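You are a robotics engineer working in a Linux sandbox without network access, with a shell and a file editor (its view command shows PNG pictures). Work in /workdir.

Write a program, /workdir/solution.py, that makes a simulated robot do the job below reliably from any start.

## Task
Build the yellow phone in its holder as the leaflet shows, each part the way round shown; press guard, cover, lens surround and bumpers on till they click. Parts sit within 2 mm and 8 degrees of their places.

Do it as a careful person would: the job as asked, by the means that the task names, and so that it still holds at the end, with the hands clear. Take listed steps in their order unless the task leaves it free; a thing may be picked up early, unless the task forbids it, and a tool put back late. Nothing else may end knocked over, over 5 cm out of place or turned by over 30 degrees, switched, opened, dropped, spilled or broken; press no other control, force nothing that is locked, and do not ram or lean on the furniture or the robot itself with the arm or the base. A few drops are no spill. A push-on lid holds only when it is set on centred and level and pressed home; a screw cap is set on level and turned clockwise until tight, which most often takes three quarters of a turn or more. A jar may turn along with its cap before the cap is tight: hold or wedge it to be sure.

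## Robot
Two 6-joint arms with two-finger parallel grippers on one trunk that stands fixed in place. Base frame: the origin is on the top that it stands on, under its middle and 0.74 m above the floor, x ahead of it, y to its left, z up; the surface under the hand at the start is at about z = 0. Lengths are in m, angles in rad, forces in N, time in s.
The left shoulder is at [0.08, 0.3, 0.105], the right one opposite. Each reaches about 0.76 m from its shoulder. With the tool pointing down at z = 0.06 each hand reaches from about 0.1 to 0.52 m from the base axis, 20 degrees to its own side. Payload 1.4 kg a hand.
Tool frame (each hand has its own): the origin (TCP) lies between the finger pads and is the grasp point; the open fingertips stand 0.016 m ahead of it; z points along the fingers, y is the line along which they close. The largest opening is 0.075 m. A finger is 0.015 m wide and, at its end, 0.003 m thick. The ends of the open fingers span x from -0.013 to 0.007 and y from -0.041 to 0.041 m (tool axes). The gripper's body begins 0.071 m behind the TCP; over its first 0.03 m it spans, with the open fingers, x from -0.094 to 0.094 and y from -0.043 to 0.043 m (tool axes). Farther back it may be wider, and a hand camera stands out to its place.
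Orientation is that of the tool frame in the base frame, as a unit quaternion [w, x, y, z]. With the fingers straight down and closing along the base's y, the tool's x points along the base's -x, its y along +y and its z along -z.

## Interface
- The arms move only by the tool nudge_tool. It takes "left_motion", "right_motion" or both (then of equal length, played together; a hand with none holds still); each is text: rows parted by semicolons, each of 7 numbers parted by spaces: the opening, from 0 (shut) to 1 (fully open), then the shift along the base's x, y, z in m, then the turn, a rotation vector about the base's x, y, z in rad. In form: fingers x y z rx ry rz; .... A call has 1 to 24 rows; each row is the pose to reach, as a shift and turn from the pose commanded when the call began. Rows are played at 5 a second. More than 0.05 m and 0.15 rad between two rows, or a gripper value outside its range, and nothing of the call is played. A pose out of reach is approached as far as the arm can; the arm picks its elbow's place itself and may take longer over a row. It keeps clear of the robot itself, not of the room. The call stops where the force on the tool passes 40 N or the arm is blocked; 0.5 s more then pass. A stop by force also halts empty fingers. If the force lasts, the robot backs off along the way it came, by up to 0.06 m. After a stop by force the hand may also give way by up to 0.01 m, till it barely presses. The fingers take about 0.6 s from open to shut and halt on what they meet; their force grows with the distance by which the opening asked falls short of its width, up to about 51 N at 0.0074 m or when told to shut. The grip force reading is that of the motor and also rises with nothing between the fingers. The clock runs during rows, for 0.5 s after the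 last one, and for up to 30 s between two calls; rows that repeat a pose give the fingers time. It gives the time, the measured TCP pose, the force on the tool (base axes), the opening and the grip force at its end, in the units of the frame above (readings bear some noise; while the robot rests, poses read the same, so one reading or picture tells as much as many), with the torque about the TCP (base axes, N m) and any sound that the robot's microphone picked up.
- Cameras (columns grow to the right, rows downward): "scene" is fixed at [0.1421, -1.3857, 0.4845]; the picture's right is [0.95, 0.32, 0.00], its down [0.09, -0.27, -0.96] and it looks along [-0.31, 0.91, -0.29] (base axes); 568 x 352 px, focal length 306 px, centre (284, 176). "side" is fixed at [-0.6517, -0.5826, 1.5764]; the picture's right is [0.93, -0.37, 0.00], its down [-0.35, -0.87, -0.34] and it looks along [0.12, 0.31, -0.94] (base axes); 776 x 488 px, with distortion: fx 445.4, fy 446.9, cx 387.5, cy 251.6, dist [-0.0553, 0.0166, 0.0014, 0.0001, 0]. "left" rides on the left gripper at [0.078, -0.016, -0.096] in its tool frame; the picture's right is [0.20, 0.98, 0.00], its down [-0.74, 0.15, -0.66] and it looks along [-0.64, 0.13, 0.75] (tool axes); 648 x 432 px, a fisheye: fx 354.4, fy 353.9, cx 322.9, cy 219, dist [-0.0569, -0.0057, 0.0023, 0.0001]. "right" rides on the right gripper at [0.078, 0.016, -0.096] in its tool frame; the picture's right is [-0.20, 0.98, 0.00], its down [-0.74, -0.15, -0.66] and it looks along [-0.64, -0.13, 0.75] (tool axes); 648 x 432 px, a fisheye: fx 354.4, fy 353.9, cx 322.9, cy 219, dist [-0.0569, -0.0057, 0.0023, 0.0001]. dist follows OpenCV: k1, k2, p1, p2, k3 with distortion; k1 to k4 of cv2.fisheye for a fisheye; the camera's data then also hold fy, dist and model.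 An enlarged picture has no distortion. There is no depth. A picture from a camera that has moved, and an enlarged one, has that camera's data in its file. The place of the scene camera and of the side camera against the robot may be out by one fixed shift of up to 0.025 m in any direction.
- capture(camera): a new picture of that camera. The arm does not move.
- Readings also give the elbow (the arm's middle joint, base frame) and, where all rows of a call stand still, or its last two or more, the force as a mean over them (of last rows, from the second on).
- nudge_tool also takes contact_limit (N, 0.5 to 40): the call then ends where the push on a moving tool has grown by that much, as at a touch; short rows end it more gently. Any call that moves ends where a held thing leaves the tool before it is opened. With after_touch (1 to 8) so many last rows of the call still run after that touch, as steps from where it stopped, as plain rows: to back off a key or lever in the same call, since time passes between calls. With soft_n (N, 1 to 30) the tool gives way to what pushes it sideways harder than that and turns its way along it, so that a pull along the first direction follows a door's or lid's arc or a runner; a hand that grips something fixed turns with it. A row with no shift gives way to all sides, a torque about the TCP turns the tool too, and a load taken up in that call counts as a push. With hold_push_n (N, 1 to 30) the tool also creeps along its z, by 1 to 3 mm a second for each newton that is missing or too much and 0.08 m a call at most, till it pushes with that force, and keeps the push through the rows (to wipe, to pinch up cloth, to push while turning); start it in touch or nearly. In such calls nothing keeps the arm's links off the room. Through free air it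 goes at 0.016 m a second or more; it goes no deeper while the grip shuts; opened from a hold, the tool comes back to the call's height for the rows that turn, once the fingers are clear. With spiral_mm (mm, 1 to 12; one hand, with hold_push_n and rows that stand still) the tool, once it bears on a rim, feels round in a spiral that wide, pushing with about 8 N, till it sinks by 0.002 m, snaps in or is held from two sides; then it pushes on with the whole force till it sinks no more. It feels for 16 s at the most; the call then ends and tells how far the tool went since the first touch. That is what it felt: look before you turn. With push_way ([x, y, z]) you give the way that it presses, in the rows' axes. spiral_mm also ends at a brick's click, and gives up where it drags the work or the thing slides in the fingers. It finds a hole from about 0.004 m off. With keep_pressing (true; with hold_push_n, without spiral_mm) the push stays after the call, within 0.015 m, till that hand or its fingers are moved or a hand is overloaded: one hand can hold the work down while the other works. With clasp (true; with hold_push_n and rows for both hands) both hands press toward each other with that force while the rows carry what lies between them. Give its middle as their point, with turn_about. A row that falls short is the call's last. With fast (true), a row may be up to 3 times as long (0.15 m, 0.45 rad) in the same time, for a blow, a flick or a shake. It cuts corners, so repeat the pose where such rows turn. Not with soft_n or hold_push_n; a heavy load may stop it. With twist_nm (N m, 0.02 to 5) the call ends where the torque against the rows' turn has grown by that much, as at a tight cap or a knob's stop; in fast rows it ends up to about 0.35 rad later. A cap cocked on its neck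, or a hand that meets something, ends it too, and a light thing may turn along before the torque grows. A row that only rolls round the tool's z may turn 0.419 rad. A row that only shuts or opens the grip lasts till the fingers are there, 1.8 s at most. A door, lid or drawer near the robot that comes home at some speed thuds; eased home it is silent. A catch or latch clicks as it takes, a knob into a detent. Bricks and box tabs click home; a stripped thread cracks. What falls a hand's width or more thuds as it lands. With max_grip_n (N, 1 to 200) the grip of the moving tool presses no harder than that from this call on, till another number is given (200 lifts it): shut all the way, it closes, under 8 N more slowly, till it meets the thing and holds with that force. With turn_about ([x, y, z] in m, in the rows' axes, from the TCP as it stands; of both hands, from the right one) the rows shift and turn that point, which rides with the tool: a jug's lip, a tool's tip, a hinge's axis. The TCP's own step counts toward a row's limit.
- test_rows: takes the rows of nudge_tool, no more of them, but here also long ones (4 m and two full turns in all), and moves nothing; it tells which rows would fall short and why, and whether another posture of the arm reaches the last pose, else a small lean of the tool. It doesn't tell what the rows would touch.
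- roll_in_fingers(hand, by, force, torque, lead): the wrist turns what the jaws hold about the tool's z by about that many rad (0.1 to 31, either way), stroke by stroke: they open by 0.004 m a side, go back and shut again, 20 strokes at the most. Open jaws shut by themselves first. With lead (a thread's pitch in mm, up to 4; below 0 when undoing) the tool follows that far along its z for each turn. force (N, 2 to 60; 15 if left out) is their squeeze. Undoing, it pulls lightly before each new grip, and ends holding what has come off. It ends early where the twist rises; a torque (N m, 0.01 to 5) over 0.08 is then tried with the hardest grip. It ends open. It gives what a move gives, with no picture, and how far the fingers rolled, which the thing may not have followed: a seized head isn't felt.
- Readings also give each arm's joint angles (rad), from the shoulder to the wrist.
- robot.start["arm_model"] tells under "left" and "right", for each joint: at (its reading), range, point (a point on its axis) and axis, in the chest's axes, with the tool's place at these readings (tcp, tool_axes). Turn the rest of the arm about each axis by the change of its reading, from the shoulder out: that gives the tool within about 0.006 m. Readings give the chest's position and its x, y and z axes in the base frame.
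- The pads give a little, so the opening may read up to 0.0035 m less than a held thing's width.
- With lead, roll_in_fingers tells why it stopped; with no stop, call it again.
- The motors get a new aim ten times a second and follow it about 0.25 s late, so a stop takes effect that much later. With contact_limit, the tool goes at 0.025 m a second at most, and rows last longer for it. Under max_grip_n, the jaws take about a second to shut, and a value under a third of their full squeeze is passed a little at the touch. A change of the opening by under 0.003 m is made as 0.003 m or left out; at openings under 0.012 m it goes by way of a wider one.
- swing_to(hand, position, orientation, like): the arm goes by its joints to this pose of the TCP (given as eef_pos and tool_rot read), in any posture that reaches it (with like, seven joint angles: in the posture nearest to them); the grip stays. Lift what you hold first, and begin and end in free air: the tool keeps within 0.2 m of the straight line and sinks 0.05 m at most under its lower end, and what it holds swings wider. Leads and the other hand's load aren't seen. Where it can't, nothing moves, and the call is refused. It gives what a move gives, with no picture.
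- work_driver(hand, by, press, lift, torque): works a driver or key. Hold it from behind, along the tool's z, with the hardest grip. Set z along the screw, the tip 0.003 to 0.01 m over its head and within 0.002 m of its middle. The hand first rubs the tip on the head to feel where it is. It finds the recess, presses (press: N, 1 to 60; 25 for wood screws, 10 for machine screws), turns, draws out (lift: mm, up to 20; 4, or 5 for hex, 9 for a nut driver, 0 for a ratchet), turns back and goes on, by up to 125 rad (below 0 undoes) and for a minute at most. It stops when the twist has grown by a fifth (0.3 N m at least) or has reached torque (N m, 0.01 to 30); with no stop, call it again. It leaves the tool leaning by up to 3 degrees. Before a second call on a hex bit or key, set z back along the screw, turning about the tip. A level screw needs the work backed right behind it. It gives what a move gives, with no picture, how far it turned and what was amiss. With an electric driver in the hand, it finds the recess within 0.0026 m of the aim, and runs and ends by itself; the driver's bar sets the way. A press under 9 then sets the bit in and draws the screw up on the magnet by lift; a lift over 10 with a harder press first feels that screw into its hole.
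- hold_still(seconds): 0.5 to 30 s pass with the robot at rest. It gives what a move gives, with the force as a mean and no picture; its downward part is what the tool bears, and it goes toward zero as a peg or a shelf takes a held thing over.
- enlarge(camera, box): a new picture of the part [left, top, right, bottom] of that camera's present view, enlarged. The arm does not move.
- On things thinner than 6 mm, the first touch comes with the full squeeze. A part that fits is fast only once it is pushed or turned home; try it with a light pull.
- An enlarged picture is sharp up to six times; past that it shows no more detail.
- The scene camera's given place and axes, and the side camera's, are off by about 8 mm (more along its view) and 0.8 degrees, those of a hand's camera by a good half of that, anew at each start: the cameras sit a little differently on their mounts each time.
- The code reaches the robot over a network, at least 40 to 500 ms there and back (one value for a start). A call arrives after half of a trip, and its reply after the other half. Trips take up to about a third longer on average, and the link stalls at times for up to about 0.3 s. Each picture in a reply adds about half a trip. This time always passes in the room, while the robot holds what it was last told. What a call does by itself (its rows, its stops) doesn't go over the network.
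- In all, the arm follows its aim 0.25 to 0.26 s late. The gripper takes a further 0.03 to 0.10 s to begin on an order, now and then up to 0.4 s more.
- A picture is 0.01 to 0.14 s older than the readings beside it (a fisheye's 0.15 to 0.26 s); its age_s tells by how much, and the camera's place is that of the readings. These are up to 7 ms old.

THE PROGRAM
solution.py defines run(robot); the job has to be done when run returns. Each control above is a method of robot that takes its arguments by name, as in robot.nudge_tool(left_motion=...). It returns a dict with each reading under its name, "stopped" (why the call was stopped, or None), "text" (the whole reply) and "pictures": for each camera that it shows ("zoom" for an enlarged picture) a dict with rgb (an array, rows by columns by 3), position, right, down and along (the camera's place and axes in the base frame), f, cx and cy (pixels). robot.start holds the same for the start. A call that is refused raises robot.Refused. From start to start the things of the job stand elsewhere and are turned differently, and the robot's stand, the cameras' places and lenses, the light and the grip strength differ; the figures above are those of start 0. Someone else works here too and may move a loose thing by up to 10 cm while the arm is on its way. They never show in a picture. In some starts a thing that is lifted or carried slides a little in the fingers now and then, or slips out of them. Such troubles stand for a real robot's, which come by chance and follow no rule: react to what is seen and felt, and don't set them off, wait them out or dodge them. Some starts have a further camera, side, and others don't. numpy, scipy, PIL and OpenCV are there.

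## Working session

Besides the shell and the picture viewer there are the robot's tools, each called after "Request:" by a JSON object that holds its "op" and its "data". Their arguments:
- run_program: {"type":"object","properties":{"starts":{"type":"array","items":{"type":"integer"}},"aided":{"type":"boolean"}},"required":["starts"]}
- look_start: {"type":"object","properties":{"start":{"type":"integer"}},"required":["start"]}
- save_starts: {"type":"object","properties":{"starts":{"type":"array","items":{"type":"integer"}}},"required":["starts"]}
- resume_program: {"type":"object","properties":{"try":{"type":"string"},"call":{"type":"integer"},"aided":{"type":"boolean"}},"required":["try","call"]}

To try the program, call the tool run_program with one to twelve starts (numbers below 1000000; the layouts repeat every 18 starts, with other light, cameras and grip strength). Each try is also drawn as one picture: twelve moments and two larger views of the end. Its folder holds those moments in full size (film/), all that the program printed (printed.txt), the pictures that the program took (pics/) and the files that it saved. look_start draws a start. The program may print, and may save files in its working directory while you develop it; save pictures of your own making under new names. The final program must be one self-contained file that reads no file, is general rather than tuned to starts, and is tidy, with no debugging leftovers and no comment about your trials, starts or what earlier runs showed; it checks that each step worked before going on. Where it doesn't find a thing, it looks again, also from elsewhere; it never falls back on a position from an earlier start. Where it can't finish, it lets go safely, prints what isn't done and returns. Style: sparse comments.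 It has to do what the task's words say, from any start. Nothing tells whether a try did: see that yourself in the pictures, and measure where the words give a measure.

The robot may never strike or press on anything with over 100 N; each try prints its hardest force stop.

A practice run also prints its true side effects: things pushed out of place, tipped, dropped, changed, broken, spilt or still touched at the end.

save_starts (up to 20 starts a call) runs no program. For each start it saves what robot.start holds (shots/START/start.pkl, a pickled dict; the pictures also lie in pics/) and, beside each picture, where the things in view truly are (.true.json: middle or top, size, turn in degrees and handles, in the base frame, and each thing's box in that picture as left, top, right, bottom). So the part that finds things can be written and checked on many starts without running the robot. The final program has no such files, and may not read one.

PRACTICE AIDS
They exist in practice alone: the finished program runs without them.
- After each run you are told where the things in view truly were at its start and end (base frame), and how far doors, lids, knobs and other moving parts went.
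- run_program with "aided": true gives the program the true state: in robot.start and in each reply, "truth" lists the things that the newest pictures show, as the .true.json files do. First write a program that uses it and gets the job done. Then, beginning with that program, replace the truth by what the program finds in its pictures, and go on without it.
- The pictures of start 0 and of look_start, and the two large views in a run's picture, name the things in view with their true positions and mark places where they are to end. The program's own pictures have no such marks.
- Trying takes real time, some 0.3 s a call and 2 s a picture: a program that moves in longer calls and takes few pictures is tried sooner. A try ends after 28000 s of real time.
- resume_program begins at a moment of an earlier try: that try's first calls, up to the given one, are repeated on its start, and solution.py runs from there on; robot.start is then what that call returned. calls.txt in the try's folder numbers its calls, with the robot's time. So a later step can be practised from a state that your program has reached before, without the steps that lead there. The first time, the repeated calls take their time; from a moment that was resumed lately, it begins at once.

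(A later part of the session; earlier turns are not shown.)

Request:
{"op": "run_program", "data": {"starts": [200,201,202,203,204,205,206,207,208,209,210,211]}}

```text
start 200: the program ran to its end; ended at 3084 s after 1393 calls; force stops 0; side effects: rp bumper3 on the floor; picture: runs/039_start200/film.png
truly, at the start (base frame, m): large camera module middle [0.538, 0.107, 0.013], turned -72.0 degrees; blue camera module middle [0.442, 0.282, 0.004], turned -109.0 degrees; selfie camera module middle [0.417, 0.133, 0.012], turned -47.0 degrees; black loudspeaker middle [0.365, -0.125, 0.013], turned -90.0 degrees; green port board middle [0.365, -0.18, 0.018], turned -90.0 degrees; green logic board middle [0.45, 0.125, 0.018], turned -90.0 degrees; orange-banded battery middle [0.445, -0.144, 0.013], turned 111.0 degrees; white board guard middle [0.45, 0.195, 0.018], turned -90.0 degrees; ribbed back cover middle [0.48, -0.01, 0.019], turned -90.0 degrees; silver lens surround middle [0.465, -0.225, 0.018], turned -90.0 degrees; orange corner bumper middle [0.329, 0.14, 0.012], turned 42.0 degrees; orange corner bumper middle [0.252, -0.298, 0.003], turned 143.0 degrees; orange corner bumper middle [0.288, -0.143, 0.012], turned 71.0 degrees; yellow polishing cloth middle [0.458, -0.439, 0.016], its own corners [[0.453, -0.442, 0.001], [0.412, -0.531, 0.002], [0.473, -0.547, 0.009], [0.538, -0.322, 0.003]], 36% lying open; purple screen cloth middle [0.467, 0.458, 0.014], its own corners [[0.36, 0.502, 0.009], [0.376, 0.479, 0.001], [0.546, 0.434, 0.001], [0.541, 0.54, 0.001]], 36% lying open; grey work board middle [0.42, -0.275, -0.156], turned -90.0 degrees
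truly, at the end (base frame, m): large camera module middle [0.377, 0.046, 0.017], turned 180.0 degrees; selfie camera module middle [0.393, 0.047, 0.016], turned 0.0 degrees; red earpiece middle [0.348, 0.046, 0.016], turned -91.0 degrees; vibration motor middle [0.351, -0.064, 0.016], turned -90.0 degrees; black loudspeaker middle [0.389, -0.064, 0.017], turned -92.0 degrees; green port board middle [0.37, -0.064, 0.015], turned -90.0 degrees; green logic board middle [0.37, 0.024, 0.015], turned -90.0 degrees; orange-banded battery middle [0.369, -0.021, 0.017], turned -90.0 degrees; white board guard middle [0.37, 0.024, 0.019], turned -90.0 degrees; ribbed back cover middle [0.37, -0.01, 0.024], turned -90.0 degrees; orange corner bumper middle [0.394, 0.05, 0.028], turned 90.0 degrees; orange corner bumper middle [0.221, -0.134, 0.012], turned -101.0 degrees; orange corner bumper middle [0.252, -0.298, 0.003], turned 143.0 degrees; orange corner bumper middle [-0.151, -0.2, -0.735], turned -101.0 degrees; yellow polishing cloth middle [0.458, -0.439, 0.016], its own corners [[0.453, -0.442, 0.001], [0.412, -0.531, 0.002], [0.473, -0.547, 0.009], [0.538, -0.322, 0.003]], 36% lying open; purple screen cloth middle [0.467, 0.458, 0.014], its own corners [[0.36, 0.502, 0.009], [0.376, 0.479, 0.001], [0.546, 0.434, 0.001], [0.541, 0.54, 0.001]], 36% lying open
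battery: the battery is not as it was
battery: it slipped out of the fingers
bumper: the fingers did not get hold of the bumper
Gave up: the bumper was not found. Not built in: bumper, bumper, bumper

start 201: the program ran to its end; ended at 2697 s after 1233 calls; force stops 0; side effects: none; picture: runs/039_start201/film.png
truly, at the start (base frame, m): large camera module middle [0.36, 0.065, 0.013], turned -90.0 degrees; blue camera module middle [0.464, 0.228, 0.004], turned 72.0 degrees; selfie camera module middle [0.505, 0.081, 0.012], turned 88.0 degrees; vibration motor middle [0.335, 0.04, 0.012], turned 90.0 degrees; black loudspeaker middle [0.525, -0.153, 0.013], turned -158.0 degrees; green port board middle [0.365, -0.23, 0.018], turned -90.0 degrees; green logic board middle [0.45, 0.075, 0.018], turned -90.0 degrees; orange-banded battery middle [0.465, -0.2, 0.013], turned -90.0 degrees; white board guard middle [0.45, 0.145, 0.018], turned -90.0 degrees; ribbed back cover middle [0.48, -0.06, 0.019], turned -90.0 degrees; silver lens surround middle [0.465, -0.275, 0.018], turned -90.0 degrees; orange corner bumper middle [0.331, -0.227, 0.012], turned 164.0 degrees; orange corner bumper middle [0.268, -0.319, 0.003], turned 122.0 degrees; orange corner bumper middle [0.306, -0.36, 0.003], turned 13.0 degrees; purple screen cloth middle [0.467, 0.408, 0.014], its own corners [[0.36, 0.452, 0.009], [0.376, 0.429, 0.001], [0.546, 0.384, 0.001], [0.541, 0.49, 0.001]], 36% lying open; yellow polishing cloth middle [0.458, -0.489, 0.016], its own corners [[0.453, -0.492, 0.001], [0.412, -0.581, 0.002], [0.473, -0.597, 0.009], [0.538, -0.372, 0.003]], 36% lying open
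truly, at the end (base frame, m): large camera module middle [0.378, -0.003, 0.017], turned 179.0 degrees; selfie camera module middle [0.393, -0.003, 0.016], turned 89.0 degrees; red earpiece middle [0.349, -0.002, 0.016], turned -90.0 degrees; vibration motor middle [0.351, -0.113, 0.016], turned 90.0 degrees; black loudspeaker middle [0.389, -0.113, 0.017], turned -89.0 degrees; green port board middle [0.37, -0.113, 0.015], turned -90.0 degrees; green logic board middle [0.371, -0.025, 0.015], turned -90.0 degrees; orange-banded battery middle [0.37, -0.07, 0.017], turned -90.0 degrees; white board guard middle [0.37, -0.025, 0.019], turned -89.0 degrees; ribbed back cover middle [0.37, -0.06, 0.024], turned -90.0 degrees; orange corner bumper middle [0.394, 0.0, 0.028], turned -76.0 degrees; orange corner bumper middle [0.394, -0.12, 0.028], turned -32.0 degrees; orange corner bumper middle [0.346, -0.12, 0.028], turned -13.0 degrees; yellow polishing cloth middle [0.458, -0.489, 0.016], its own corners [[0.453, -0.492, 0.001], [0.412, -0.581, 0.002], [0.473, -0.597, 0.009], [0.538, -0.372, 0.003]], 36% lying open; purple screen cloth middle [0.467, 0.408, 0.014], its own corners [[0.36, 0.452, 0.009], [0.376, 0.429, 0.001], [0.546, 0.384, 0.001], [0.541, 0.49, 0.001]], 36% lying open; blue pressure bar middle [0.355, -0.523, -0.151], turned -90.0 degrees
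loudspeaker: it slipped out of the fingers

start 202: the program ran to its end; ended at 3022 s after 1177 calls; force stops 0; side effects: none; picture: runs/039_start202/film.png
truly, at the start (base frame, m): large camera module middle [0.449, 0.305, 0.004], turned -44.0 degrees; blue camera module middle [0.404, 0.347, 0.004], turned -132.0 degrees; selfie camera module middle [0.503, 0.114, 0.003], turned -163.0 degrees; red earpiece middle [0.275, 0.21, 0.012], turned -16.0 degrees; black loudspeaker middle [0.302, -0.083, 0.013], turned 175.0 degrees; green port board middle [0.315, -0.13, 0.018], turned -90.0 degrees; green logic board middle [0.4, 0.175, 0.018], turned -90.0 degrees; orange-banded battery middle [0.469, -0.08, 0.013], turned 163.0 degrees; white board guard middle [0.4, 0.245, 0.018], turned -90.0 degrees; ribbed back cover middle [0.43, 0.04, 0.019], turned -90.0 degrees; silver lens surround middle [0.415, -0.175, 0.018], turned -90.0 degrees; yellow polishing cloth middle [0.408, -0.389, 0.016], its own corners [[0.403, -0.392, 0.001], [0.362, -0.481, 0.002], [0.423, -0.497, 0.009], [0.488, -0.272, 0.003]], 36% lying open; purple screen cloth middle [0.417, 0.508, 0.014], its own corners [[0.31, 0.552, 0.009], [0.326, 0.529, 0.001], [0.496, 0.484, 0.001], [0.491, 0.59, 0.001]], 36% lying open; blue pressure bar middle [0.435, -0.368, -0.151], turned -90.0 degrees; yellow phone frame middle [0.32, 0.04, 0.016], turned -90.0 degrees; blue work board middle [0.33, 0.04, 0.009], turned -90.0 degrees
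truly, at the end (base frame, m): selfie camera module middle [0.343, 0.097, 0.016], turned 180.0 degrees; red earpiece middle [0.298, 0.098, 0.016], turned -90.0 degrees; vibration motor middle [0.301, -0.013, 0.016], turned 91.0 degrees; black loudspeaker middle [0.339, -0.013, 0.017], turned -91.0 degrees; green port board middle [0.32, -0.013, 0.015], turned -90.0 degrees; green logic board middle [0.32, 0.075, 0.015], turned -90.0 degrees; orange-banded battery middle [0.32, 0.03, 0.017], turned -90.0 degrees; white board guard middle [0.32, 0.075, 0.019], turned -90.0 degrees; ribbed back cover middle [0.32, 0.04, 0.024], turned -90.0 degrees; orange corner bumper middle [0.297, 0.1, 0.028], turned 58.0 degrees; orange corner bumper middle [0.343, -0.02, 0.028], turned -118.0 degrees; orange corner bumper middle [0.296, -0.02, 0.028], turned 116.0 degrees; orange corner bumper middle [0.344, 0.1, 0.028], turned 90.0 degrees; yellow polishing cloth middle [0.408, -0.389, 0.016], its own corners [[0.403, -0.392, 0.001], [0.362, -0.481, 0.002], [0.423, -0.497, 0.009], [0.488, -0.272, 0.003]], 36% lying open; purple screen cloth middle [0.417, 0.508, 0.014], its own corners [[0.31, 0.552, 0.009], [0.326, 0.529, 0.001], [0.496, 0.484, 0.001], [0.491, 0.59, 0.001]], 36% lying open; blue pressure bar middle [0.305, -0.423, -0.151], turned -90.0 degrees
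bumper: the fingers did not get hold of the bumper

start 203: the program ran to its end; ended at 2952 s after 1340 calls; force stops 0; side effects: none; picture: runs/039_start203/film.png
truly, at the start (base frame, m): large camera module middle [0.426, 0.083, 0.013], turned -142.0 degrees; blue camera module middle [0.488, 0.162, 0.013], turned 93.0 degrees; selfie camera module middle [0.441, 0.234, 0.012], turned 107.0 degrees; vibration motor middle [0.291, 0.087, 0.012], turned -156.0 degrees; green port board middle [0.365, -0.18, 0.018], turned -90.0 degrees; green logic board middle [0.45, 0.125, 0.018], turned -90.0 degrees; orange-banded battery middle [0.416, -0.165, 0.013], turned -84.0 degrees; white board guard middle [0.45, 0.195, 0.018], turned -90.0 degrees; ribbed back cover middle [0.48, -0.01, 0.019], turned -90.0 degrees; silver lens surround middle [0.465, -0.225, 0.018], turned -90.0 degrees; orange corner bumper middle [0.321, 0.14, 0.012], turned -48.0 degrees; orange corner bumper middle [0.277, -0.274, 0.003], turned -162.0 degrees; orange corner bumper middle [0.307, -0.144, 0.012], turned 16.0 degrees; yellow polishing cloth middle [0.458, -0.439, 0.016], its own corners [[0.453, -0.442, 0.001], [0.412, -0.531, 0.002], [0.473, -0.547, 0.009], [0.538, -0.322, 0.003]], 36% lying open; purple screen cloth middle [0.467, 0.458, 0.014], its own corners [[0.36, 0.502, 0.009], [0.376, 0.479, 0.001], [0.546, 0.434, 0.001], [0.541, 0.54, 0.001]], 36% lying open; grey work board middle [0.42, -0.275, -0.156], turned -90.0 degrees
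truly, at the end (base frame, m): large camera module middle [0.377, 0.047, 0.017], turned 90.0 degrees; red earpiece middle [0.348, 0.047, 0.016], turned -89.0 degrees; vibration motor middle [0.352, -0.064, 0.016], turned -90.0 degrees; black loudspeaker middle [0.39, -0.063, 0.017], turned -90.0 degrees; green port board middle [0.371, -0.064, 0.015], turned -90.0 degrees; green logic board middle [0.37, 0.024, 0.015], turned -89.0 degrees; orange-banded battery middle [0.371, -0.021, 0.017], turned -90.0 degrees; white board guard middle [0.37, 0.024, 0.019], turned -89.0 degrees; ribbed back cover middle [0.37, -0.01, 0.024], turned -89.0 degrees; orange corner bumper middle [0.393, 0.05, 0.028], turned -32.0 degrees; orange corner bumper middle [0.347, -0.07, 0.028], turned 61.0 degrees; orange corner bumper middle [0.346, 0.05, 0.028], turned 102.0 degrees; orange corner bumper middle [0.394, -0.07, 0.028], turned -127.0 degrees; yellow polishing cloth middle [0.458, -0.439, 0.016], its own corners [[0.453, -0.442, 0.001], [0.412, -0.531, 0.002], [0.473, -0.547, 0.009], [0.538, -0.322, 0.003]], 36% lying open; purple screen cloth middle [0.467, 0.458, 0.014], its own corners [[0.36, 0.502, 0.009], [0.376, 0.479, 0.001], [0.546, 0.434, 0.001], [0.541, 0.54, 0.001]], 36% lying open; blue pressure bar middle [0.485, -0.528, -0.151], turned -90.0 degrees
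loudspeaker: the fingers did not get hold of the loudspeaker
bumper: the fingers did not get hold of the bumper

start 204: the program ran to its end; ended at 2370 s after 1115 calls; force stops 0; side effects: none; picture: runs/039_start204/film.png
truly, at the start (base frame, m): blue camera module middle [0.42, 0.248, 0.006], turned -152.0 degrees; selfie camera module middle [0.404, 0.085, 0.012], turned -110.0 degrees; black loudspeaker middle [0.527, -0.118, 0.013], turned 109.0 degrees; green port board middle [0.365, -0.18, 0.018], turned -90.0 degrees; green logic board middle [0.45, 0.125, 0.018], turned -90.0 degrees; orange-banded battery middle [0.436, -0.157, 0.013], turned 29.0 degrees; white board guard middle [0.45, 0.195, 0.018], turned -90.0 degrees; ribbed back cover middle [0.48, -0.01, 0.019], turned -90.0 degrees; silver lens surround middle [0.465, -0.225, 0.018], turned -90.0 degrees; orange corner bumper middle [0.25, -0.25, 0.012], turned 106.0 degrees; yellow polishing cloth middle [0.458, -0.439, 0.016], its own corners [[0.453, -0.442, 0.001], [0.412, -0.531, 0.002], [0.473, -0.547, 0.009], [0.538, -0.322, 0.003]], 36% lying open; purple screen cloth middle [0.467, 0.458, 0.014], its own corners [[0.36, 0.502, 0.009], [0.376, 0.479, 0.001], [0.546, 0.434, 0.001], [0.541, 0.54, 0.001]], 36% lying open; grey work board middle [0.42, -0.275, -0.156], turned -90.0 degrees; yellow phone frame middle [0.37, -0.01, 0.016], turned -90.0 degrees; blue work board middle [0.38, -0.01, 0.009], turned -90.0 degrees; blue pressure bar middle [0.355, -0.473, -0.151], turned -90.0 degrees
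truly, at the end (base frame, m): large camera module middle [0.378, 0.047, 0.017], turned -91.0 degrees; blue camera module middle [0.362, 0.047, 0.017], turned 89.0 degrees; selfie camera module middle [0.393, 0.046, 0.016], turned 179.0 degrees; red earpiece middle [0.349, 0.047, 0.016], turned 89.0 degrees; black loudspeaker middle [0.527, -0.118, 0.013], turned 109.0 degrees; green port board middle [0.37, -0.063, 0.015], turned -91.0 degrees; green logic board middle [0.37, 0.025, 0.015], turned -91.0 degrees; orange-banded battery middle [0.436, -0.157, 0.013], turned 29.0 degrees; white board guard middle [0.45, 0.195, 0.018], turned -90.0 degrees; ribbed back cover middle [0.48, -0.01, 0.019], turned -90.0 degrees; silver lens surround middle [0.465, -0.225, 0.018], turned -90.0 degrees; orange corner bumper middle [0.277, 0.034, 0.012], turned -38.0 degrees; orange corner bumper middle [0.25, -0.25, 0.012], turned 106.0 degrees; yellow polishing cloth middle [0.458, -0.439, 0.016], its own corners [[0.453, -0.442, 0.001], [0.412, -0.531, 0.002], [0.473, -0.547, 0.009], [0.538, -0.322, 0.003]], 36% lying open; purple screen cloth middle [0.467, 0.458, 0.014], its own corners [[0.36, 0.502, 0.009], [0.376, 0.479, 0.001], [0.546, 0.434, 0.001], [0.541, 0.54, 0.001]], 36% lying open; blue pressure bar middle [0.355, -0.473, -0.151], turned -90.0 degrees
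port board: it slipped out of the fingers
port board: the fingers did not get hold of the port board
port board: the fingers did not get hold of the port board
port board: the port board is not as it was
port board: the fingers did not get hold of the port board
port board: the fingers did not get hold of the port board
port board: the fingers did not get hold of the port board
Gave up: the port board is not in its place. Not built in: port board, loudspeaker, vibration motor, guard, battery, cover, lens surround, bumper, bumper, bumper, bumper

start 205: the program ran to its end; ended at 3023 s after 1337 calls; force stops 0; side effects: none; picture: runs/039_start205/film.png
truly, at the start (base frame, m): large camera module middle [0.457, 0.186, 0.013], turned 172.0 degrees; blue camera module middle [0.507, 0.209, 0.013], turned 171.0 degrees; selfie camera module middle [0.434, 0.091, 0.012], turned -7.0 degrees; red earpiece middle [0.23, 0.171, 0.012], turned 143.0 degrees; vibration motor middle [0.291, 0.072, 0.012], turned -98.0 degrees; black loudspeaker middle [0.411, -0.102, 0.013], turned 129.0 degrees; green port board middle [0.365, -0.08, 0.018], turned -90.0 degrees; green logic board middle [0.45, 0.225, 0.018], turned -90.0 degrees; orange-banded battery middle [0.465, -0.05, 0.013], turned -90.0 degrees; white board guard middle [0.45, 0.295, 0.018], turned -90.0 degrees; ribbed back cover middle [0.48, 0.09, 0.019], turned -90.0 degrees; silver lens surround middle [0.465, -0.125, 0.018], turned -90.0 degrees; orange corner bumper middle [0.327, -0.071, 0.012], turned 14.0 degrees; orange corner bumper middle [0.311, -0.113, 0.012], turned -95.0 degrees; orange corner bumper middle [0.312, -0.24, 0.003], turned -75.0 degrees; yellow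 polishing cloth middle [0.458, -0.339, 0.016], its own corners [[0.453, -0.342, 0.001], [0.412, -0.431, 0.002], [0.473, -0.447, 0.009], [0.538, -0.222, 0.003]], 36% lying open
truly, at the end (base frame, m): large camera module middle [0.378, 0.148, 0.017], turned 0.0 degrees; blue camera module middle [0.362, 0.147, 0.017], turned 0.0 degrees; selfie camera module middle [0.393, 0.147, 0.016], turned 0.0 degrees; red earpiece middle [0.348, 0.148, 0.016], turned 90.0 degrees; vibration motor middle [0.352, 0.037, 0.016], turned -90.0 degrees; black loudspeaker middle [0.39, 0.037, 0.017], turned -89.0 degrees; green port board middle [0.371, 0.037, 0.015], turned -90.0 degrees; green logic board middle [0.371, 0.125, 0.015], turned -90.0 degrees; orange-banded battery middle [0.371, 0.08, 0.017], turned -90.0 degrees; white board guard middle [0.37, 0.125, 0.019], turned -90.0 degrees; ribbed back cover middle [0.37, 0.09, 0.024], turned -90.0 degrees; silver lens surround middle [0.37, 0.147, 0.027], turned -90.0 degrees; orange corner bumper middle [0.394, 0.15, 0.028], turned -76.0 degrees; orange corner bumper middle [0.394, 0.03, 0.028], turned -104.0 degrees; orange corner bumper middle [0.347, 0.15, 0.028], turned 80.0 degrees; orange corner bumper middle [0.347, 0.03, 0.028], turned -83.0 degrees
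selfie camera: the fingers did not get hold of the selfie camera

start 206: the program ran to its end; ended at 2056 s after 979 calls; force stops 0; side effects: none; picture: runs/039_start206/film.png
truly, at the start (base frame, m): blue camera module middle [0.506, 0.265, 0.004], turned -30.0 degrees; selfie camera module middle [0.425, 0.324, 0.012], turned -121.0 degrees; black loudspeaker middle [0.315, -0.025, 0.013], turned -90.0 degrees; green port board middle [0.315, -0.08, 0.018], turned -90.0 degrees; green logic board middle [0.4, 0.225, 0.018], turned -90.0 degrees; orange-banded battery middle [0.375, -0.034, 0.013], turned 10.0 degrees; white board guard middle [0.4, 0.295, 0.018], turned -90.0 degrees; ribbed back cover middle [0.43, 0.09, 0.019], turned -90.0 degrees; silver lens surround middle [0.415, -0.125, 0.018], turned -90.0 degrees; yellow polishing cloth middle [0.408, -0.339, 0.016], its own corners [[0.403, -0.342, 0.001], [0.362, -0.431, 0.002], [0.423, -0.447, 0.009], [0.488, -0.222, 0.003]], 36% lying open; yellow phone frame middle [0.32, 0.09, 0.016], turned -90.0 degrees; blue work board middle [0.33, 0.09, 0.009], turned -90.0 degrees; purple screen cloth middle [0.417, 0.558, 0.014], its own corners [[0.31, 0.602, 0.009], [0.326, 0.579, 0.001], [0.496, 0.534, 0.001], [0.491, 0.64, 0.001]], 36% lying open; phone building leaflet middle [0.625, 0.09, 0.133], turned -90.0 degrees; blue pressure bar middle [0.435, -0.428, -0.151], turned -90.0 degrees; grey work board middle [0.37, -0.175, -0.156], turned -90.0 degrees
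truly, at the end (base frame, m): large camera module middle [0.327, 0.147, 0.017], turned 90.0 degrees; blue camera module middle [0.311, 0.147, 0.017], turned -180.0 degrees; red earpiece middle [0.298, 0.147, 0.016], turned 90.0 degrees; vibration motor middle [0.301, 0.037, 0.016], turned 90.0 degrees; black loudspeaker middle [0.34, 0.037, 0.017], turned -90.0 degrees; green port board middle [0.321, 0.037, 0.015], turned -90.0 degrees; green logic board middle [0.321, 0.125, 0.015], turned -90.0 degrees; orange-banded battery middle [0.321, 0.08, 0.017], turned -90.0 degrees; white board guard middle [0.32, 0.125, 0.019], turned -90.0 degrees; ribbed back cover middle [0.32, 0.09, 0.024], turned -90.0 degrees; silver lens surround middle [0.32, 0.147, 0.027], turned -90.0 degrees; orange corner bumper middle [0.344, 0.15, 0.028], turned -63.0 degrees; orange corner bumper middle [0.297, 0.03, 0.028], turned -62.0 degrees; orange corner bumper middle [0.344, 0.03, 0.028], turned -99.0 degrees; yellow polishing cloth middle [0.408, -0.339, 0.016], its own corners [[0.403, -0.342, 0.001], [0.362, -0.431, 0.002], [0.423, -0.447, 0.009], [0.488, -0.222, 0.003]], 36% lying open; purple screen cloth middle [0.417, 0.558, 0.014], its own corners [[0.31, 0.602, 0.009], [0.326, 0.579, 0.001], [0.496, 0.534, 0.001], [0.491, 0.64, 0.001]], 36% lying open

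start 207: the program ran to its end; ended at 3270 s after 1586 calls; force stops 0; side effects: none; picture: runs/039_start207/film.png
truly, at the start (base frame, m): large camera module middle [0.391, 0.186, 0.013], turned -47.0 degrees; blue camera module middle [0.38, 0.234, 0.004], turned -143.0 degrees; red earpiece middle [0.282, 0.119, 0.012], turned -119.0 degrees; vibration motor middle [0.248, 0.116, 0.012], turned 144.0 degrees; black loudspeaker middle [0.356, -0.163, 0.013], turned 37.0 degrees; green port board middle [0.365, -0.23, 0.018], turned -90.0 degrees; green logic board middle [0.45, 0.075, 0.018], turned -90.0 degrees; orange-banded battery middle [0.489, -0.201, 0.013], turned -131.0 degrees; white board guard middle [0.45, 0.145, 0.018], turned -90.0 degrees; ribbed back cover middle [0.48, -0.06, 0.019], turned -90.0 degrees; silver lens surround middle [0.465, -0.275, 0.018], turned -90.0 degrees; orange corner bumper middle [0.27, -0.349, 0.003], turned 11.0 degrees; orange corner bumper middle [0.263, -0.304, 0.012], turned -22.0 degrees; purple screen cloth middle [0.467, 0.408, 0.014], its own corners [[0.36, 0.452, 0.009], [0.376, 0.429, 0.001], [0.546, 0.384, 0.001], [0.541, 0.49, 0.001]], 36% lying open; yellow polishing cloth middle [0.458, -0.489, 0.016], its own corners [[0.453, -0.492, 0.001], [0.412, -0.581, 0.002], [0.473, -0.597, 0.009], [0.538, -0.372, 0.003]], 36% lying open; yellow phone frame middle [0.37, -0.06, 0.016], turned -90.0 degrees
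truly, at the end (base frame, m): large camera module middle [0.378, -0.003, 0.017], turned 179.0 degrees; red earpiece middle [0.348, -0.002, 0.016], turned 90.0 degrees; vibration motor middle [0.35, -0.113, 0.016], turned -90.0 degrees; black loudspeaker middle [0.388, -0.113, 0.017], turned 90.0 degrees; green port board middle [0.369, -0.113, 0.015], turned -90.0 degrees; green logic board middle [0.371, -0.025, 0.015], turned -90.0 degrees; orange-banded battery middle [0.37, -0.07, 0.017], turned -91.0 degrees; white board guard middle [0.37, -0.025, 0.019], turned -90.0 degrees; ribbed back cover middle [0.37, -0.06, 0.024], turned -90.0 degrees; silver lens surround middle [0.37, -0.003, 0.027], turned 90.0 degrees; orange corner bumper middle [0.347, 0.0, 0.028], turned -152.0 degrees; yellow polishing cloth middle [0.458, -0.489, 0.016], its own corners [[0.453, -0.492, 0.001], [0.412, -0.581, 0.002], [0.473, -0.597, 0.009], [0.538, -0.372, 0.003]], 36% lying open; purple screen cloth middle [0.467, 0.408, 0.014], its own corners [[0.36, 0.452, 0.009], [0.376, 0.429, 0.001], [0.546, 0.384, 0.001], [0.541, 0.49, 0.001]], 36% lying open; grey work board middle [0.42, -0.325, -0.156], turned -90.0 degrees; yellow phone frame middle [0.37, -0.06, 0.016], turned -90.0 degrees; blue work board middle [0.38, -0.06, 0.009], turned -90.0 degrees
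Gave up: the bumper was not found. Not built in: bumper

start 208: the program ran to its end; ended at 2052 s after 1039 calls; force stops 0; side effects: none; picture: runs/039_start208/film.png
truly, at the start (base frame, m): large camera module middle [0.279, 0.188, 0.013], turned -92.0 degrees; blue camera module middle [0.433, -0.064, 0.013], turned 161.0 degrees; selfie camera module middle [0.392, 0.094, 0.012], turned 5.0 degrees; black loudspeaker middle [0.434, -0.261, 0.013], turned -75.0 degrees; green port board middle [0.265, -0.23, 0.018], turned -90.0 degrees; green logic board middle [0.35, 0.075, 0.018], turned -90.0 degrees; orange-banded battery middle [0.425, -0.182, 0.013], turned -101.0 degrees; white board guard middle [0.35, 0.145, 0.018], turned -90.0 degrees; ribbed back cover middle [0.38, -0.06, 0.019], turned -90.0 degrees; silver lens surround middle [0.365, -0.275, 0.018], turned -90.0 degrees; purple screen cloth middle [0.367, 0.408, 0.014], its own corners [[0.26, 0.452, 0.009], [0.276, 0.429, 0.001], [0.446, 0.384, 0.001], [0.441, 0.49, 0.001]], 36% lying open; yellow polishing cloth middle [0.358, -0.489, 0.016], its own corners [[0.353, -0.492, 0.001], [0.312, -0.581, 0.002], [0.373, -0.597, 0.009], [0.438, -0.372, 0.003]], 36% lying open; blue work board middle [0.28, -0.06, 0.009], turned -90.0 degrees; yellow phone frame middle [0.27, -0.06, 0.016], turned -90.0 degrees; grey work board middle [0.32, -0.325, -0.156], turned -90.0 degrees; phone building leaflet middle [0.575, -0.06, 0.133], turned -90.0 degrees
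truly, at the end (base frame, m): blue camera module middle [0.261, -0.003, 0.017], turned -180.0 degrees; red earpiece middle [0.248, -0.003, 0.016], turned -90.0 degrees; vibration motor middle [0.251, -0.114, 0.016], turned 90.0 degrees; black loudspeaker middle [0.29, -0.114, 0.017], turned 90.0 degrees; green logic board middle [0.27, -0.026, 0.015], turned -90.0 degrees; orange-banded battery middle [0.27, -0.071, 0.017], turned -90.0 degrees; white board guard middle [0.27, -0.026, 0.019], turned -90.0 degrees; ribbed back cover middle [0.27, -0.06, 0.024], turned -90.0 degrees; silver lens surround middle [0.27, -0.003, 0.027], turned -90.0 degrees; orange corner bumper middle [0.293, 0.0, 0.028], turned 163.0 degrees; orange corner bumper middle [0.247, -0.12, 0.028], turned -154.0 degrees; orange corner bumper middle [0.246, 0.0, 0.028], turned 58.0 degrees; orange corner bumper middle [0.294, -0.12, 0.028], turned 87.0 degrees; purple screen cloth middle [0.367, 0.408, 0.014], its own corners [[0.26, 0.452, 0.009], [0.276, 0.429, 0.001], [0.446, 0.384, 0.001], [0.441, 0.49, 0.001]], 36% lying open; yellow polishing cloth middle [0.358, -0.489, 0.016], its own corners [[0.353, -0.492, 0.001], [0.312, -0.581, 0.002], [0.373, -0.597, 0.009], [0.438, -0.372, 0.003]], 36% lying open; grey work board middle [0.32, -0.325, -0.156], turned -90.0 degrees
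earpiece: the earpiece is not as it was
earpiece: it slipped out of the fingers
bumper: it slipped out of the fingers
bumper: the right hand did not get to [-130. -212.   11.]

start 209: the program ran to its end; ended at 3315 s after 1380 calls; force stops 0; side effects: none; picture: runs/039_start209/film.png
truly, at the start (base frame, m): large camera module middle [0.539, 0.048, 0.013], turned -12.0 degrees; blue camera module middle [0.556, -0.053, 0.004], turned 133.0 degrees; selfie camera module middle [0.412, 0.156, 0.012], turned -41.0 degrees; red earpiece middle [0.328, -0.119, 0.012], turned -56.0 degrees; vibration motor middle [0.282, -0.108, 0.012], turned -8.0 degrees; black loudspeaker middle [0.418, -0.197, 0.013], turned -43.0 degrees; green port board middle [0.365, -0.18, 0.018], turned -90.0 degrees; green logic board middle [0.45, 0.125, 0.018], turned -90.0 degrees; orange-banded battery middle [0.51, -0.127, 0.013], turned -109.0 degrees; white board guard middle [0.45, 0.195, 0.018], turned -90.0 degrees; ribbed back cover middle [0.48, -0.01, 0.019], turned -90.0 degrees; silver lens surround middle [0.465, -0.225, 0.018], turned -90.0 degrees; orange corner bumper middle [0.319, -0.234, 0.012], turned 68.0 degrees; orange corner bumper middle [0.267, -0.285, 0.003], turned 130.0 degrees; orange corner bumper middle [0.25, -0.147, 0.012], turned -20.0 degrees; yellow polishing cloth middle [0.458, -0.439, 0.016], its own corners [[0.453, -0.442, 0.001], [0.412, -0.531, 0.002], [0.473, -0.547, 0.009], [0.538, -0.322, 0.003]], 36% lying open
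truly, at the end (base frame, m): large camera module middle [0.376, 0.047, 0.017], turned -90.0 degrees; blue camera module middle [0.36, 0.046, 0.017], turned -180.0 degrees; selfie camera module middle [0.391, 0.047, 0.016], turned -179.0 degrees; red earpiece middle [0.347, 0.047, 0.016], turned -89.0 degrees; vibration motor middle [0.352, -0.064, 0.016], turned 91.0 degrees; black loudspeaker middle [0.39, -0.063, 0.017], turned 91.0 degrees; green port board middle [0.371, -0.064, 0.015], turned -89.0 degrees; green logic board middle [0.369, 0.024, 0.015], turned -90.0 degrees; orange-banded battery middle [0.37, -0.021, 0.017], turned -90.0 degrees; white board guard middle [0.37, 0.024, 0.019], turned -90.0 degrees; ribbed back cover middle [0.37, -0.01, 0.024], turned -90.0 degrees; silver lens surround middle [0.37, 0.047, 0.027], turned 90.0 degrees; orange corner bumper middle [0.393, 0.05, 0.028], turned 97.0 degrees; orange corner bumper middle [0.394, -0.07, 0.028], turned 34.0 degrees; orange corner bumper middle [0.347, -0.07, 0.028], turned -8.0 degrees; orange corner bumper middle [0.346, 0.05, 0.028], turned -169.0 degrees
selfie camera: the selfie camera is not where it seemed to be

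start 210: the program ran to its end; ended at 2744 s after 1195 calls; force stops 0; side effects: none; picture: runs/039_start210/film.png
truly, at the start (base frame, m): large camera module middle [0.427, 0.011, 0.013], turned -23.0 degrees; blue camera module middle [0.539, 0.167, 0.013], turned -46.0 degrees; selfie camera module middle [0.405, 0.148, 0.012], turned 37.0 degrees; vibration motor middle [0.259, 0.174, 0.012], turned 176.0 degrees; black loudspeaker middle [0.439, -0.111, 0.013], turned 33.0 degrees; green port board middle [0.365, -0.13, 0.018], turned -90.0 degrees; green logic board middle [0.45, 0.175, 0.018], turned -90.0 degrees; orange-banded battery middle [0.517, -0.112, 0.013], turned 78.0 degrees; white board guard middle [0.45, 0.245, 0.018], turned -90.0 degrees; ribbed back cover middle [0.48, 0.04, 0.019], turned -90.0 degrees; silver lens surround middle [0.465, -0.175, 0.018], turned -90.0 degrees; orange corner bumper middle [0.269, 0.225, 0.012], turned -16.0 degrees; orange corner bumper middle [0.275, -0.238, 0.005], turned -5.0 degrees; yellow polishing cloth middle [0.458, -0.389, 0.016], its own corners [[0.453, -0.392, 0.001], [0.412, -0.481, 0.002], [0.473, -0.497, 0.009], [0.538, -0.272, 0.003]], 36% lying open; purple screen cloth middle [0.467, 0.508, 0.014], its own corners [[0.36, 0.552, 0.009], [0.376, 0.529, 0.001], [0.546, 0.484, 0.001], [0.541, 0.59, 0.001]], 36% lying open; yellow phone frame middle [0.37, 0.04, 0.016], turned -90.0 degrees
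truly, at the end (base frame, m): large camera module middle [0.378, 0.098, 0.017], turned -90.0 degrees; blue camera module middle [0.362, 0.097, 0.017], turned 0.0 degrees; selfie camera module middle [0.393, 0.097, 0.016], turned 90.0 degrees; red earpiece middle [0.348, 0.098, 0.016], turned -90.0 degrees; vibration motor middle [0.351, -0.013, 0.016], turned 90.0 degrees; black loudspeaker middle [0.39, -0.013, 0.017], turned 90.0 degrees; green port board middle [0.371, -0.013, 0.015], turned -90.0 degrees; green logic board middle [0.371, 0.075, 0.015], turned -90.0 degrees; orange-banded battery middle [0.371, 0.03, 0.017], turned -90.0 degrees; white board guard middle [0.37, 0.075, 0.019], turned -90.0 degrees; ribbed back cover middle [0.37, 0.04, 0.024], turned -90.0 degrees; silver lens surround middle [0.37, 0.097, 0.027], turned -90.0 degrees; orange corner bumper middle [0.394, 0.1, 0.028], turned 124.0 degrees; orange corner bumper middle [0.394, -0.02, 0.028], turned 144.0 degrees; orange corner bumper middle [0.347, -0.02, 0.028], turned -139.0 degrees; yellow polishing cloth middle [0.458, -0.389, 0.016], its own corners [[0.453, -0.392, 0.001], [0.412, -0.481, 0.002], [0.473, -0.497, 0.009], [0.538, -0.272, 0.003]], 36% lying open

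start 211: the program ran to its end; ended at 2427 s after 1199 calls; force stops 0; side effects: none; picture: runs/039_start211/film.png
truly, at the start (base frame, m): large camera module middle [0.533, 0.196, 0.013], turned 60.0 degrees; blue camera module middle [0.434, 0.253, 0.004], turned -37.0 degrees; selfie camera module middle [0.443, 0.043, 0.012], turned 94.0 degrees; vibration motor middle [0.285, -0.079, 0.012], turned 41.0 degrees; black loudspeaker middle [0.404, -0.178, 0.013], turned -65.0 degrees; green port board middle [0.365, -0.18, 0.018], turned -90.0 degrees; green logic board middle [0.45, 0.125, 0.018], turned -90.0 degrees; orange-banded battery middle [0.465, -0.15, 0.013], turned -90.0 degrees; white board guard middle [0.45, 0.195, 0.018], turned -90.0 degrees; ribbed back cover middle [0.48, -0.01, 0.019], turned -90.0 degrees; silver lens surround middle [0.465, -0.225, 0.018], turned -90.0 degrees; orange corner bumper middle [0.275, -0.123, 0.012], turned -176.0 degrees; orange corner bumper middle [0.318, -0.205, 0.012], turned -32.0 degrees; orange corner bumper middle [0.271, -0.248, 0.012], turned 92.0 degrees; yellow polishing cloth middle [0.458, -0.439, 0.016], its own corners [[0.453, -0.442, 0.001], [0.412, -0.531, 0.002], [0.473, -0.547, 0.009], [0.538, -0.322, 0.003]], 36% lying open; purple screen cloth middle [0.467, 0.458, 0.014], its own corners [[0.36, 0.502, 0.009], [0.376, 0.479, 0.001], [0.546, 0.434, 0.001], [0.541, 0.54, 0.001]], 36% lying open
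truly, at the end (base frame, m): selfie camera module middle [0.393, 0.047, 0.016], turned 0.0 degrees; red earpiece middle [0.348, 0.048, 0.016], turned 90.0 degrees; vibration motor middle [0.351, -0.063, 0.016], turned 90.0 degrees; black loudspeaker middle [0.39, -0.063, 0.017], turned 90.0 degrees; green port board middle [0.37, -0.063, 0.015], turned -90.0 degrees; green logic board middle [0.371, 0.025, 0.015], turned -90.0 degrees; orange-banded battery middle [0.371, -0.02, 0.017], turned -90.0 degrees; white board guard middle [0.37, 0.025, 0.019], turned -90.0 degrees; ribbed back cover middle [0.37, -0.01, 0.024], turned -90.0 degrees; silver lens surround middle [0.37, 0.047, 0.027], turned -90.0 degrees; orange corner bumper middle [0.394, 0.05, 0.028], turned -3.0 degrees; orange corner bumper middle [0.347, 0.05, 0.028], turned 70.0 degrees; orange corner bumper middle [0.347, -0.07, 0.028], turned 119.0 degrees; orange corner bumper middle [0.394, -0.07, 0.028], turned 113.0 degrees; yellow polishing cloth middle [0.458, -0.439, 0.016], its own corners [[0.453, -0.442, 0.001], [0.412, -0.531, 0.002], [0.473, -0.547, 0.009], [0.538, -0.322, 0.003]], 36% lying open; purple screen cloth middle [0.467, 0.458, 0.014], its own corners [[0.36, 0.502, 0.009], [0.376, 0.479, 0.001], [0.546, 0.434, 0.001], [0.541, 0.54, 0.001]], 36% lying open
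bumper: the bumper is not as it was
```

```bash
cd /workdir; python3 dev/p.py 039 x | cut -c1-420
```

```text
## 039_start200
1418 batter r f c3.7 t0/0 w55 !!the battery is not as it was i
1436 batter r f c3.8 t0/0 w55 g g h-0.6 m1.5 BROKEN !!slipped i L(0.2 0.8 0.3 t0 y0) P0:-0.2 i
2094 bumper r f c1.2 t0/0 w10 g BROKEN h-5.5 !!the fingers did not get hold of the bumper i i s*5 i i i i s*6 THUD s THUD s*23 i i i i i i i i i i i i i s*35 i i i i i i i i i i i i i s*5 i i i i i i s*30 i i i i i i i i i i i i i i i i i 3084 END real 1983 s, cpu 293 s, 455 MB
## 039_start201
1160 loudsp r f c5.9 t16/16 w16 g h-0.8 m1.9 m0.7 m0.9 m0.9 m2.1 down10.5/7.4/0.4 m1.6 down10.5/7.1/-0.8 BROKEN !!slipped i i i L(0.4 0.3 -0.2 t2 y-1) P0:-0.5 i
2469 bumper r f c1.2 t0/0 w10 g g g h-2.3 SLIDE1.6/0 m4.0 SLIDE1.9/1 m1.9 down4.5/2.8/1.4 m1.0 down4.5/2.8/-0.5 m0.6 down4.5/2.8/-0.2 m1.1 down4.5/2.8/0.2 m1.0 down4.5/2.8/-0.4 m1.4 down4.5/2.8/-0.4 m1.8 down4.5/2.8/0.1 d1.2 L(0.1 -0.7 1.1 t1 y-0) STRAY SNAP P0:0.0 2697 END real 1760 s, cpu 193 s, 391 MB
## 039_start202
2347 bumper l f c1.2 t0/0 w10 g BROKEN h-4.5 !!the fingers did not get hold of the bumper i
2883 bumper r f c2.1 t0/0 w10 g BROKEN h-2.6 m2.8 m0.4 down4.5/2.8/0.1 m0.1 down4.5/2.8/1.1 m0.5 down4.5/2.8/0.1 d0.0 L(0.3 0.1 1.3 t1 y-0) SNAP P0:0.0 3021 END real 1850 s, cpu 189 s, 311 MB
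## 039_start203
1152 loudsp r f c5.8 t8/8 w16 g g g g h-16.4 !!the fingers did not get hold of the loudspeaker i
2393 bumper l f c1.3 t8/8 w10 g g BROKEN h-4.8 !!the fingers did not get hold of the bumper i
2852 bumper r f c1.2 t0/0 w10 g h-2.8 m1.0 m0.3 down4.5/2.8/-0.2 d0.0 L(-0.1 -0.1 1.6 t1 y-0) STRAY SNAP P0:0.0 2952 END real 1863 s, cpu 205 s, 321 MB
## 039_start204
1193 port r f c4.5 t0/0 w16 g h-1.1 m0.8 m1.0 m1.0 BROKEN !!slipped i i SHOVE i SHOVE i i
1360 port r r c2.1 t1/1 w16 g h-16.0 !!the fingers did not get hold of the port board i
1414 port l r c4.0 t16/16 w16 g h-16.0 !!the fingers did not get hold of the port board i
1478 port r r c4.7 t16/16 w16 !!the port board is not as it was i i SHOVE i i i SHOVE i i i
1632 port r r c9.4 t3/4 w16 g h-16.0 !!the fingers did not get hold of the port board i i i SHOVE i
1718 port r r c2.1 t0/0 w16 g h-16.0 !!the fingers did not get hold of the port board i
1756 port l r c4.0 t16/16 w16 g g h-16.0 !!the fingers did not get hold of the port board i i SHOVE i i i SHOVE i i SHOVE i i SHOVE i i SHOVE i i SHOVE i i SHOVE i i SHOVE i i SHOVE i i SHOVE i i SHOVE i i SHOVE 2370 END real 1769 s, cpu 383 s, 389 MB
## 039_start205
524 large l f c3.2 t0/0 w15 g h-0.7 m2.0 m0.7 m0.8 m1.0 m0.9 down10.6/4.7/-0.2 m0.1 down10.6/4.7/-0.1 d3.0 L(0.1 -0.3 -0.2 t2 y2) P0:0.4 i i s i
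836 selfie l f c4.8 t0/0 w10 g h-10.0 !!the fingers did not get hold of the selfie camera i
2858 bumper r f c1.6 t8/8 w10 g g BROKEN h-2.7 m2.1 m0.5 down4.5/2.8/-0.4 m0.6 down4.5/2.8/-0.5 m1.4 down4.5/2.8/1.7 m0.3 down4.5/2.8/-0.0 d0.0 L(-0.2 -0.4 1.1 t1 y-1) SNAP P0:0.0 3023 END real 1892 s, cpu 203 s, 322 MB
## 039_start206
1962 bumper r f c1.7 t0/0 w10 g h-2.6 SLIDE1.5/2 m2.7 m0.2 down4.5/2.8/-0.1 d0.0 L(0.2 0.2 1.0 t1 y0) SNAP P0:0.0 2055 END real 1484 s, cpu 168 s, 286 MB
## 039_start207
2291 bumper r f c1.2 t0/0 w10 g h-2.3 SLIDE1.6/1 m2.5 m1.5 down4.5/2.8/-0.3 m0.4 down4.5/2.8/-0.7 d0.0 L(0.7 0.1 1.0 t1 y-0) SNAP P0:0.0 i i i s*5 i i i i i s*30 i i i i i i i i i i i i i i s*5 i i i i i s*30 i i i i i i i i i i i i i i i s*5 i i i i i s*30 i i i i i i i i i i i i i i i 3270 END real 2163 s, cpu 361 s, 448 MB
## 039_start208
509 earpie l f c5.6 t0/0 w10 !!the earpiece is not as it was i
517 earpie r f c5.7 t0/0 w15 g h-0.9 BROKEN !!slipped i
1592 bumper r f c1.5 t0/0 w10 g BROKEN h-2.7 BROKEN !!slipped i
1948 bumper r f c2.3 t8/8 w10 BROKEN(R) BROKEN(R) !!the right hand did not get to [-130. -212.   11.] i
1964 bumper r f c3.9 t16/16 w10 g BROKEN h-3.0 m1.8 m0.4 down4.5/2.8/0.3 m0.3 down4.5/2.8/-0.8 d0.0 L(-0.0 0.0 1.3 t1 y-1) SNAP P0:0.0 2052 END real 1495 s, cpu 176 s, 293 MB
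## 039_start209
506 large l f c5.8 t24/24 w15 g h-0.7 m3.6 m0.8 m0.8 m0.6 m0.7 down11.0/5.5/0.1 m0.3 down11.0/6.9/0.0 d6.2 L(0.4 -0.3 0.2 t4 y3) P0:2.4 L(0.4 -0.1 0.0 t4 y5) P4:-0.1 i
874 selfie l f c4.8 t0/0 w10 g h-0.9 SLIDE1.3/2 m3.0 m1.1 m0.5 m1.2 down10.6/4.9/1.9 m1.1 m0.1 m0.5 down10.6/4.9/-0.5 m0.6 down10.6/4.9/-0.3 SLIDE0.3/3 m1.0 down10.6/5.0/-1.8 m0.6 down10.6/5.0/0.2 d4.2 L(-0.2 0.3 -0.0 t3 y-1) STRAY P0:1.1 L(-1.3 -1.1 0.2 t0 y2) STRAY P4:-2.3 !!the selfie camera is not where it seemed to be s i i
1297 selfie r r c4.2 t30/47 w10 g h-0.9 i i s i
3186 bumper r f c1.2 t0/0 w10 g BROKEN h-4.4 m1.3 m0.6 down4.5/2.8/-0.6 m0.8 down4.5/2.8/-0.1 m0.3 down4.5/2.8/0.4 d0.0 L(0.2 0.3 1.4 t1 y0) SNAP P0:0.0 3314 END real 2033 s, cpu 214 s, 389 MB
## 039_start210
2574 bumper r f c1.6 t0/0 w10 g g h-2.8 m0.1 m0.7 down4.5/2.8/-0.2 m1.0 down4.5/2.8/0.8 m0.6 down4.5/2.8/-0.4 m0.5 down4.5/2.8/-0.3 d0.0 L(0.1 -0.8 1.0 t1 y-0) SNAP P0:0.0 2744 END real 1783 s, cpu 211 s, 330 MB
## 039_start211
579 earpie l f c5.8 t0/0 w10 g h-0.9 SLIDE0.3/4 m2.4 m1.1 m0.1 m0.4 down12.4/8.2/-0.4 m0.2 down12.4/8.2/0.2 d7.4 L(-0.1 0.2 -0.2 t1 y-1) P0:-0.2 i i s i
1966 bumper r r c9.3 t45/32 w10 !!the bumper is not as it was i i
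2332 bumper r f c1.2 t0/0 w10 g h-2.6 m0.4 m0.4 down4.5/2.8/0.1 m0.5 down4.5/2.8/0.2 m0.5 down4.5/2.8/0.6 d0.0 L(0.5 -0.1 1.3 t1 y-0) SNAP P0:0.0 2427 END real 1791 s, cpu 229 s, 391 MB
```

```bash
cd /workdir; f=runs/039_start200/trace.txt; n=$(grep -n "^.2094" $f | head -1 | cut -d: -f1); sed -n "$((n-3)),$((n+45))p" $f | cut -c1-330; grep -n -i thud $f | cut -c1-300
```

```text
.2087 l 2  [27.5 61.5 79.2] off [-0.1  0.5  0.8] [ 0.   0.1 -0. ] F [ 2.8 -1.8  1.2] op 0.0  
.2090 l 11  [-99.2 452.8 136.8] off [-1.5  0.7  0.4] [-0.   0.1 -0. ] F [2.2 2.  1.2] op 74.9  
.2093 r 11  [ -82.9 -133.7   68.3] off [ 0.7  0.6 -1.3] [ 0.  -0.1  0.3] F [ 0.9  0.6 -0.3] op 74.5  
.2094 r 2  [ -82.5 -133.5   68.1] off [ 0.3  0.4 -1.1] [-0.1  0.1  0.3] F [-0.3  0.5 -0.3] op 74.5  
  rig 0.92 319 [ 0.42 -0.34 -0.06] [-0.12 -0.06 -0.16] sd [0.12 0.17 0.18]
  inspect bumper [ -82.2 -133.    11.9] t180 y7 w269 sh0.70 su0.99
  [pic 161 inspect]
  even 0.98 facing -0.90
===== bumper right final cost 1.2 hold [2.   0.   1.15] tilts 8.103207011345148e-05 0.0 10.45 20.45 [-23.6  60.   24.7]
.2100 r 2  [ -81.7 -134.2   68. ] off [-0.1  0.8 -1.1] [-0.  0. -0.] F [-0.7  0.3  1.2] op 20.9  
.2103 r 13  [ -80.7 -134.1   42.3] off [ 0.2 -0.3 -0.2] [ 0.2 -0.  -0.2] F [1.6 1.1 0. ] op 20.9  
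.2105 r 3  [ -79.9 -133.4   30.5] off [-0.5 -1.1 -2.5] [ 0.1  0.5 -0.2] F [-0.6 -0.5  0.3] op 20.9  
  rig 0.90 265 [0.09 0.59 0.58] [ 0.27 -0.26  0.05] sd [0.07 0.08 0.13]
  track bumper [ -81.8 -133.    12. ] t0 y6 w215 sh0.69 su0.73 [-0.1  -0.25 -0.  ] [-0.   -0.   -0.73]
  [pic 162 track]
.2107 r 2  [ -80.2 -134.3   23.6] off [-0.4 -0.4 -2.5] [-0.1  0.3 -0.6] F [-0.3 -0.2  0.4] op 20.9  
.2111 r 16  [ -80.4 -134.7   21.4] off [-0.2  0.1 -0.3] [-0.   0.1 -0. ] F [ 0.3  0.  -0.2] op 20.9  
  rig 0.90 245 [ 0.22 -0.5  -0.27] [-0.   -0.05 -0.08] sd [0.06 0.07 0.12]
  track bumper [ -81.8 -133.1   12. ] t0 y6 w200 sh0.65 su0.71 [ 0.   -0.03 -0.  ] [-0. -0.  0.]
  [pic 163 track]
.2114 r 4  [ -79.7 -134.6   12.2] off [-0.9 -0.  -2.2] [-0.2  0.6  0. ] F [-1.1 -0.7  0.6] op 20.9  
.2118 r 16  [ -81.3 -135.    10.4] off [ 0.7  0.3 -0.3] [ 0.1 -0.  -0.2] F [-0.8  0.4 -1.1] op 20.9  
.2122 r 16  [ -80.7 -134.9   10.4] off [ 0.1  0.2 -0.3] [ 0.1 -0.  -0.1] F [ 0.7  0.9 -0.5] op 20.9  
  rig 0.90 224 [ 0.16 -0.06  0.04] [ 0.01 -0.04 -0.04] sd [0.05 0.07 0.12]
  track bumper [ -81.7 -133.1   12. ] t0 y6 w220 sh0.65 su0.74 [ 0.04 -0.08 -0.  ] [-0.   -0.   -0.01]
  [pic 164 track]
  miss [0.15 0.12 0.34]
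.2126 r 2 {'max_grip_n': 5} [ -80.1 -134.8   12.2] off [-0.4  0.  -2. ] [ 0.1  0.1 -0.1] F [ 1.5 -0.1  0.6] op 6.1 BROKEN ['stopped in row 2 (right hand): the held thing left the tool; the commanded pose is now the measured one']
.2128 r 2  [ -80.2 -135.1   12.1] off [0.1 0.3 0.1] [ 0.1 -0.3 -0. ] F [1.5 0.8 0.3] op 4.9  
  held 4.8999999999999995 10.45
!!! the fingers did not get hold of the bumper
.2130 r 2 {'max_grip_n': 200} [ -80.6 -134.6   12.1] off [ 0.6 -0.2  0.1] [ 0.1 -0.3 -0.1] F [-0.5  0.3  0.3] op 8.0  
.2132 r 5  [ -81.3 -135.    39.2] off [0.8 0.5 2.9] [ 0.1 -0.3 -0. ] F [-0.1  0.5 -0.6] op 8.0  
.2135 r 13  [ -81.9 -133.4   65.8] off [0.2 0.3 1.2] [-0.  -0.1  0.1] F [ 2.3  0.3 -0.6] op 74.9  
.2137 r 2  [ -81.8 -133.2   65.8] off [0.1 0.1 1.2] [-0.1 -0.1  0.1] F [-0.2  0.4 -0.2] op 74.9  
  rig 0.91 315 [ 0.48 -0.68  0.14] [-0.14 -0.06 -0.18] sd [0.12 0.17 0.18]
  inspect bumper [ -82.9 -130.3   11.5] t180 y6 w-99 sh-0.82 su0.00
  [pic 165 inspect]
.2141 r 11  [ -81.3 -132.9   66.4] off [-0.4 -0.2  0.6] [-0.1 -0.2  0. ] F [1.  0.5 0.9] op 74.9  
.2142 r 2  [ -81.5 -132.7   66.4] off [-0.2 -0.4  0.6] [-0.1 -0.2 -0.1] F [0.6 0.6 0.2] op 74.9  
  rig 0.93 326 [ 0.71  0.37 -0.54] [-0.35 -0.14 -0.03] sd [0.16 0.13 0.15]
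  inspect bumper [ -81.6 -133.1   11.5] t180 y6 w-99 sh-0.82 su0.01
  [pic 166 inspect]
  even 0.91 facing -0.91
.2147 r 11  [-106.2 -149.6  153.7] off [ 0.3 -0.9  2.4] [ 0.2 -0.2 -0.4] F [-0.2  0.5  0.5] op 74.9  
.2149 r 2  [-106.1 -149.6  153.7] off [ 0.2 -0.9  2.4] [ 0.2 -0.2 -0.3] F [-0.1  0.1 -1.1] op 74.9  
  rig 0.84 1319 [-1.3   1.36 -0.36] [-0.23 -0.07  0.28] sd [0.09 0.13 0.14]
  [pic 167 tile]
  leads ['bumper [-55.1 -18.1  14.2] t90 y-61 w54 sh0.42 su0.35', 'bumper [-54.3 -16.8  14.2] t90 y158 w51 sh0.44 su0.33', 'bumper [-53.  -17.2  11.9] t176 y146 w55 sh0.39 su0.41']
1485:.2238 r 2  [-174.6 -276.4  155.6] off [-0.4 -0.3  0.4] [ 0.1 -0.2 -0.2] F [-0.2 -0.3  0.6] op 74.9  ['heard: thud']
1489:.2242 r 10  [-228.1  -74.5  155.1] off [ 1.  -0.1  0.9] [ 0.  -0.1 -0. ] F [-0.3 -0.6 -0.4] op 74.9  ['heard: thud, thud, thud']
```

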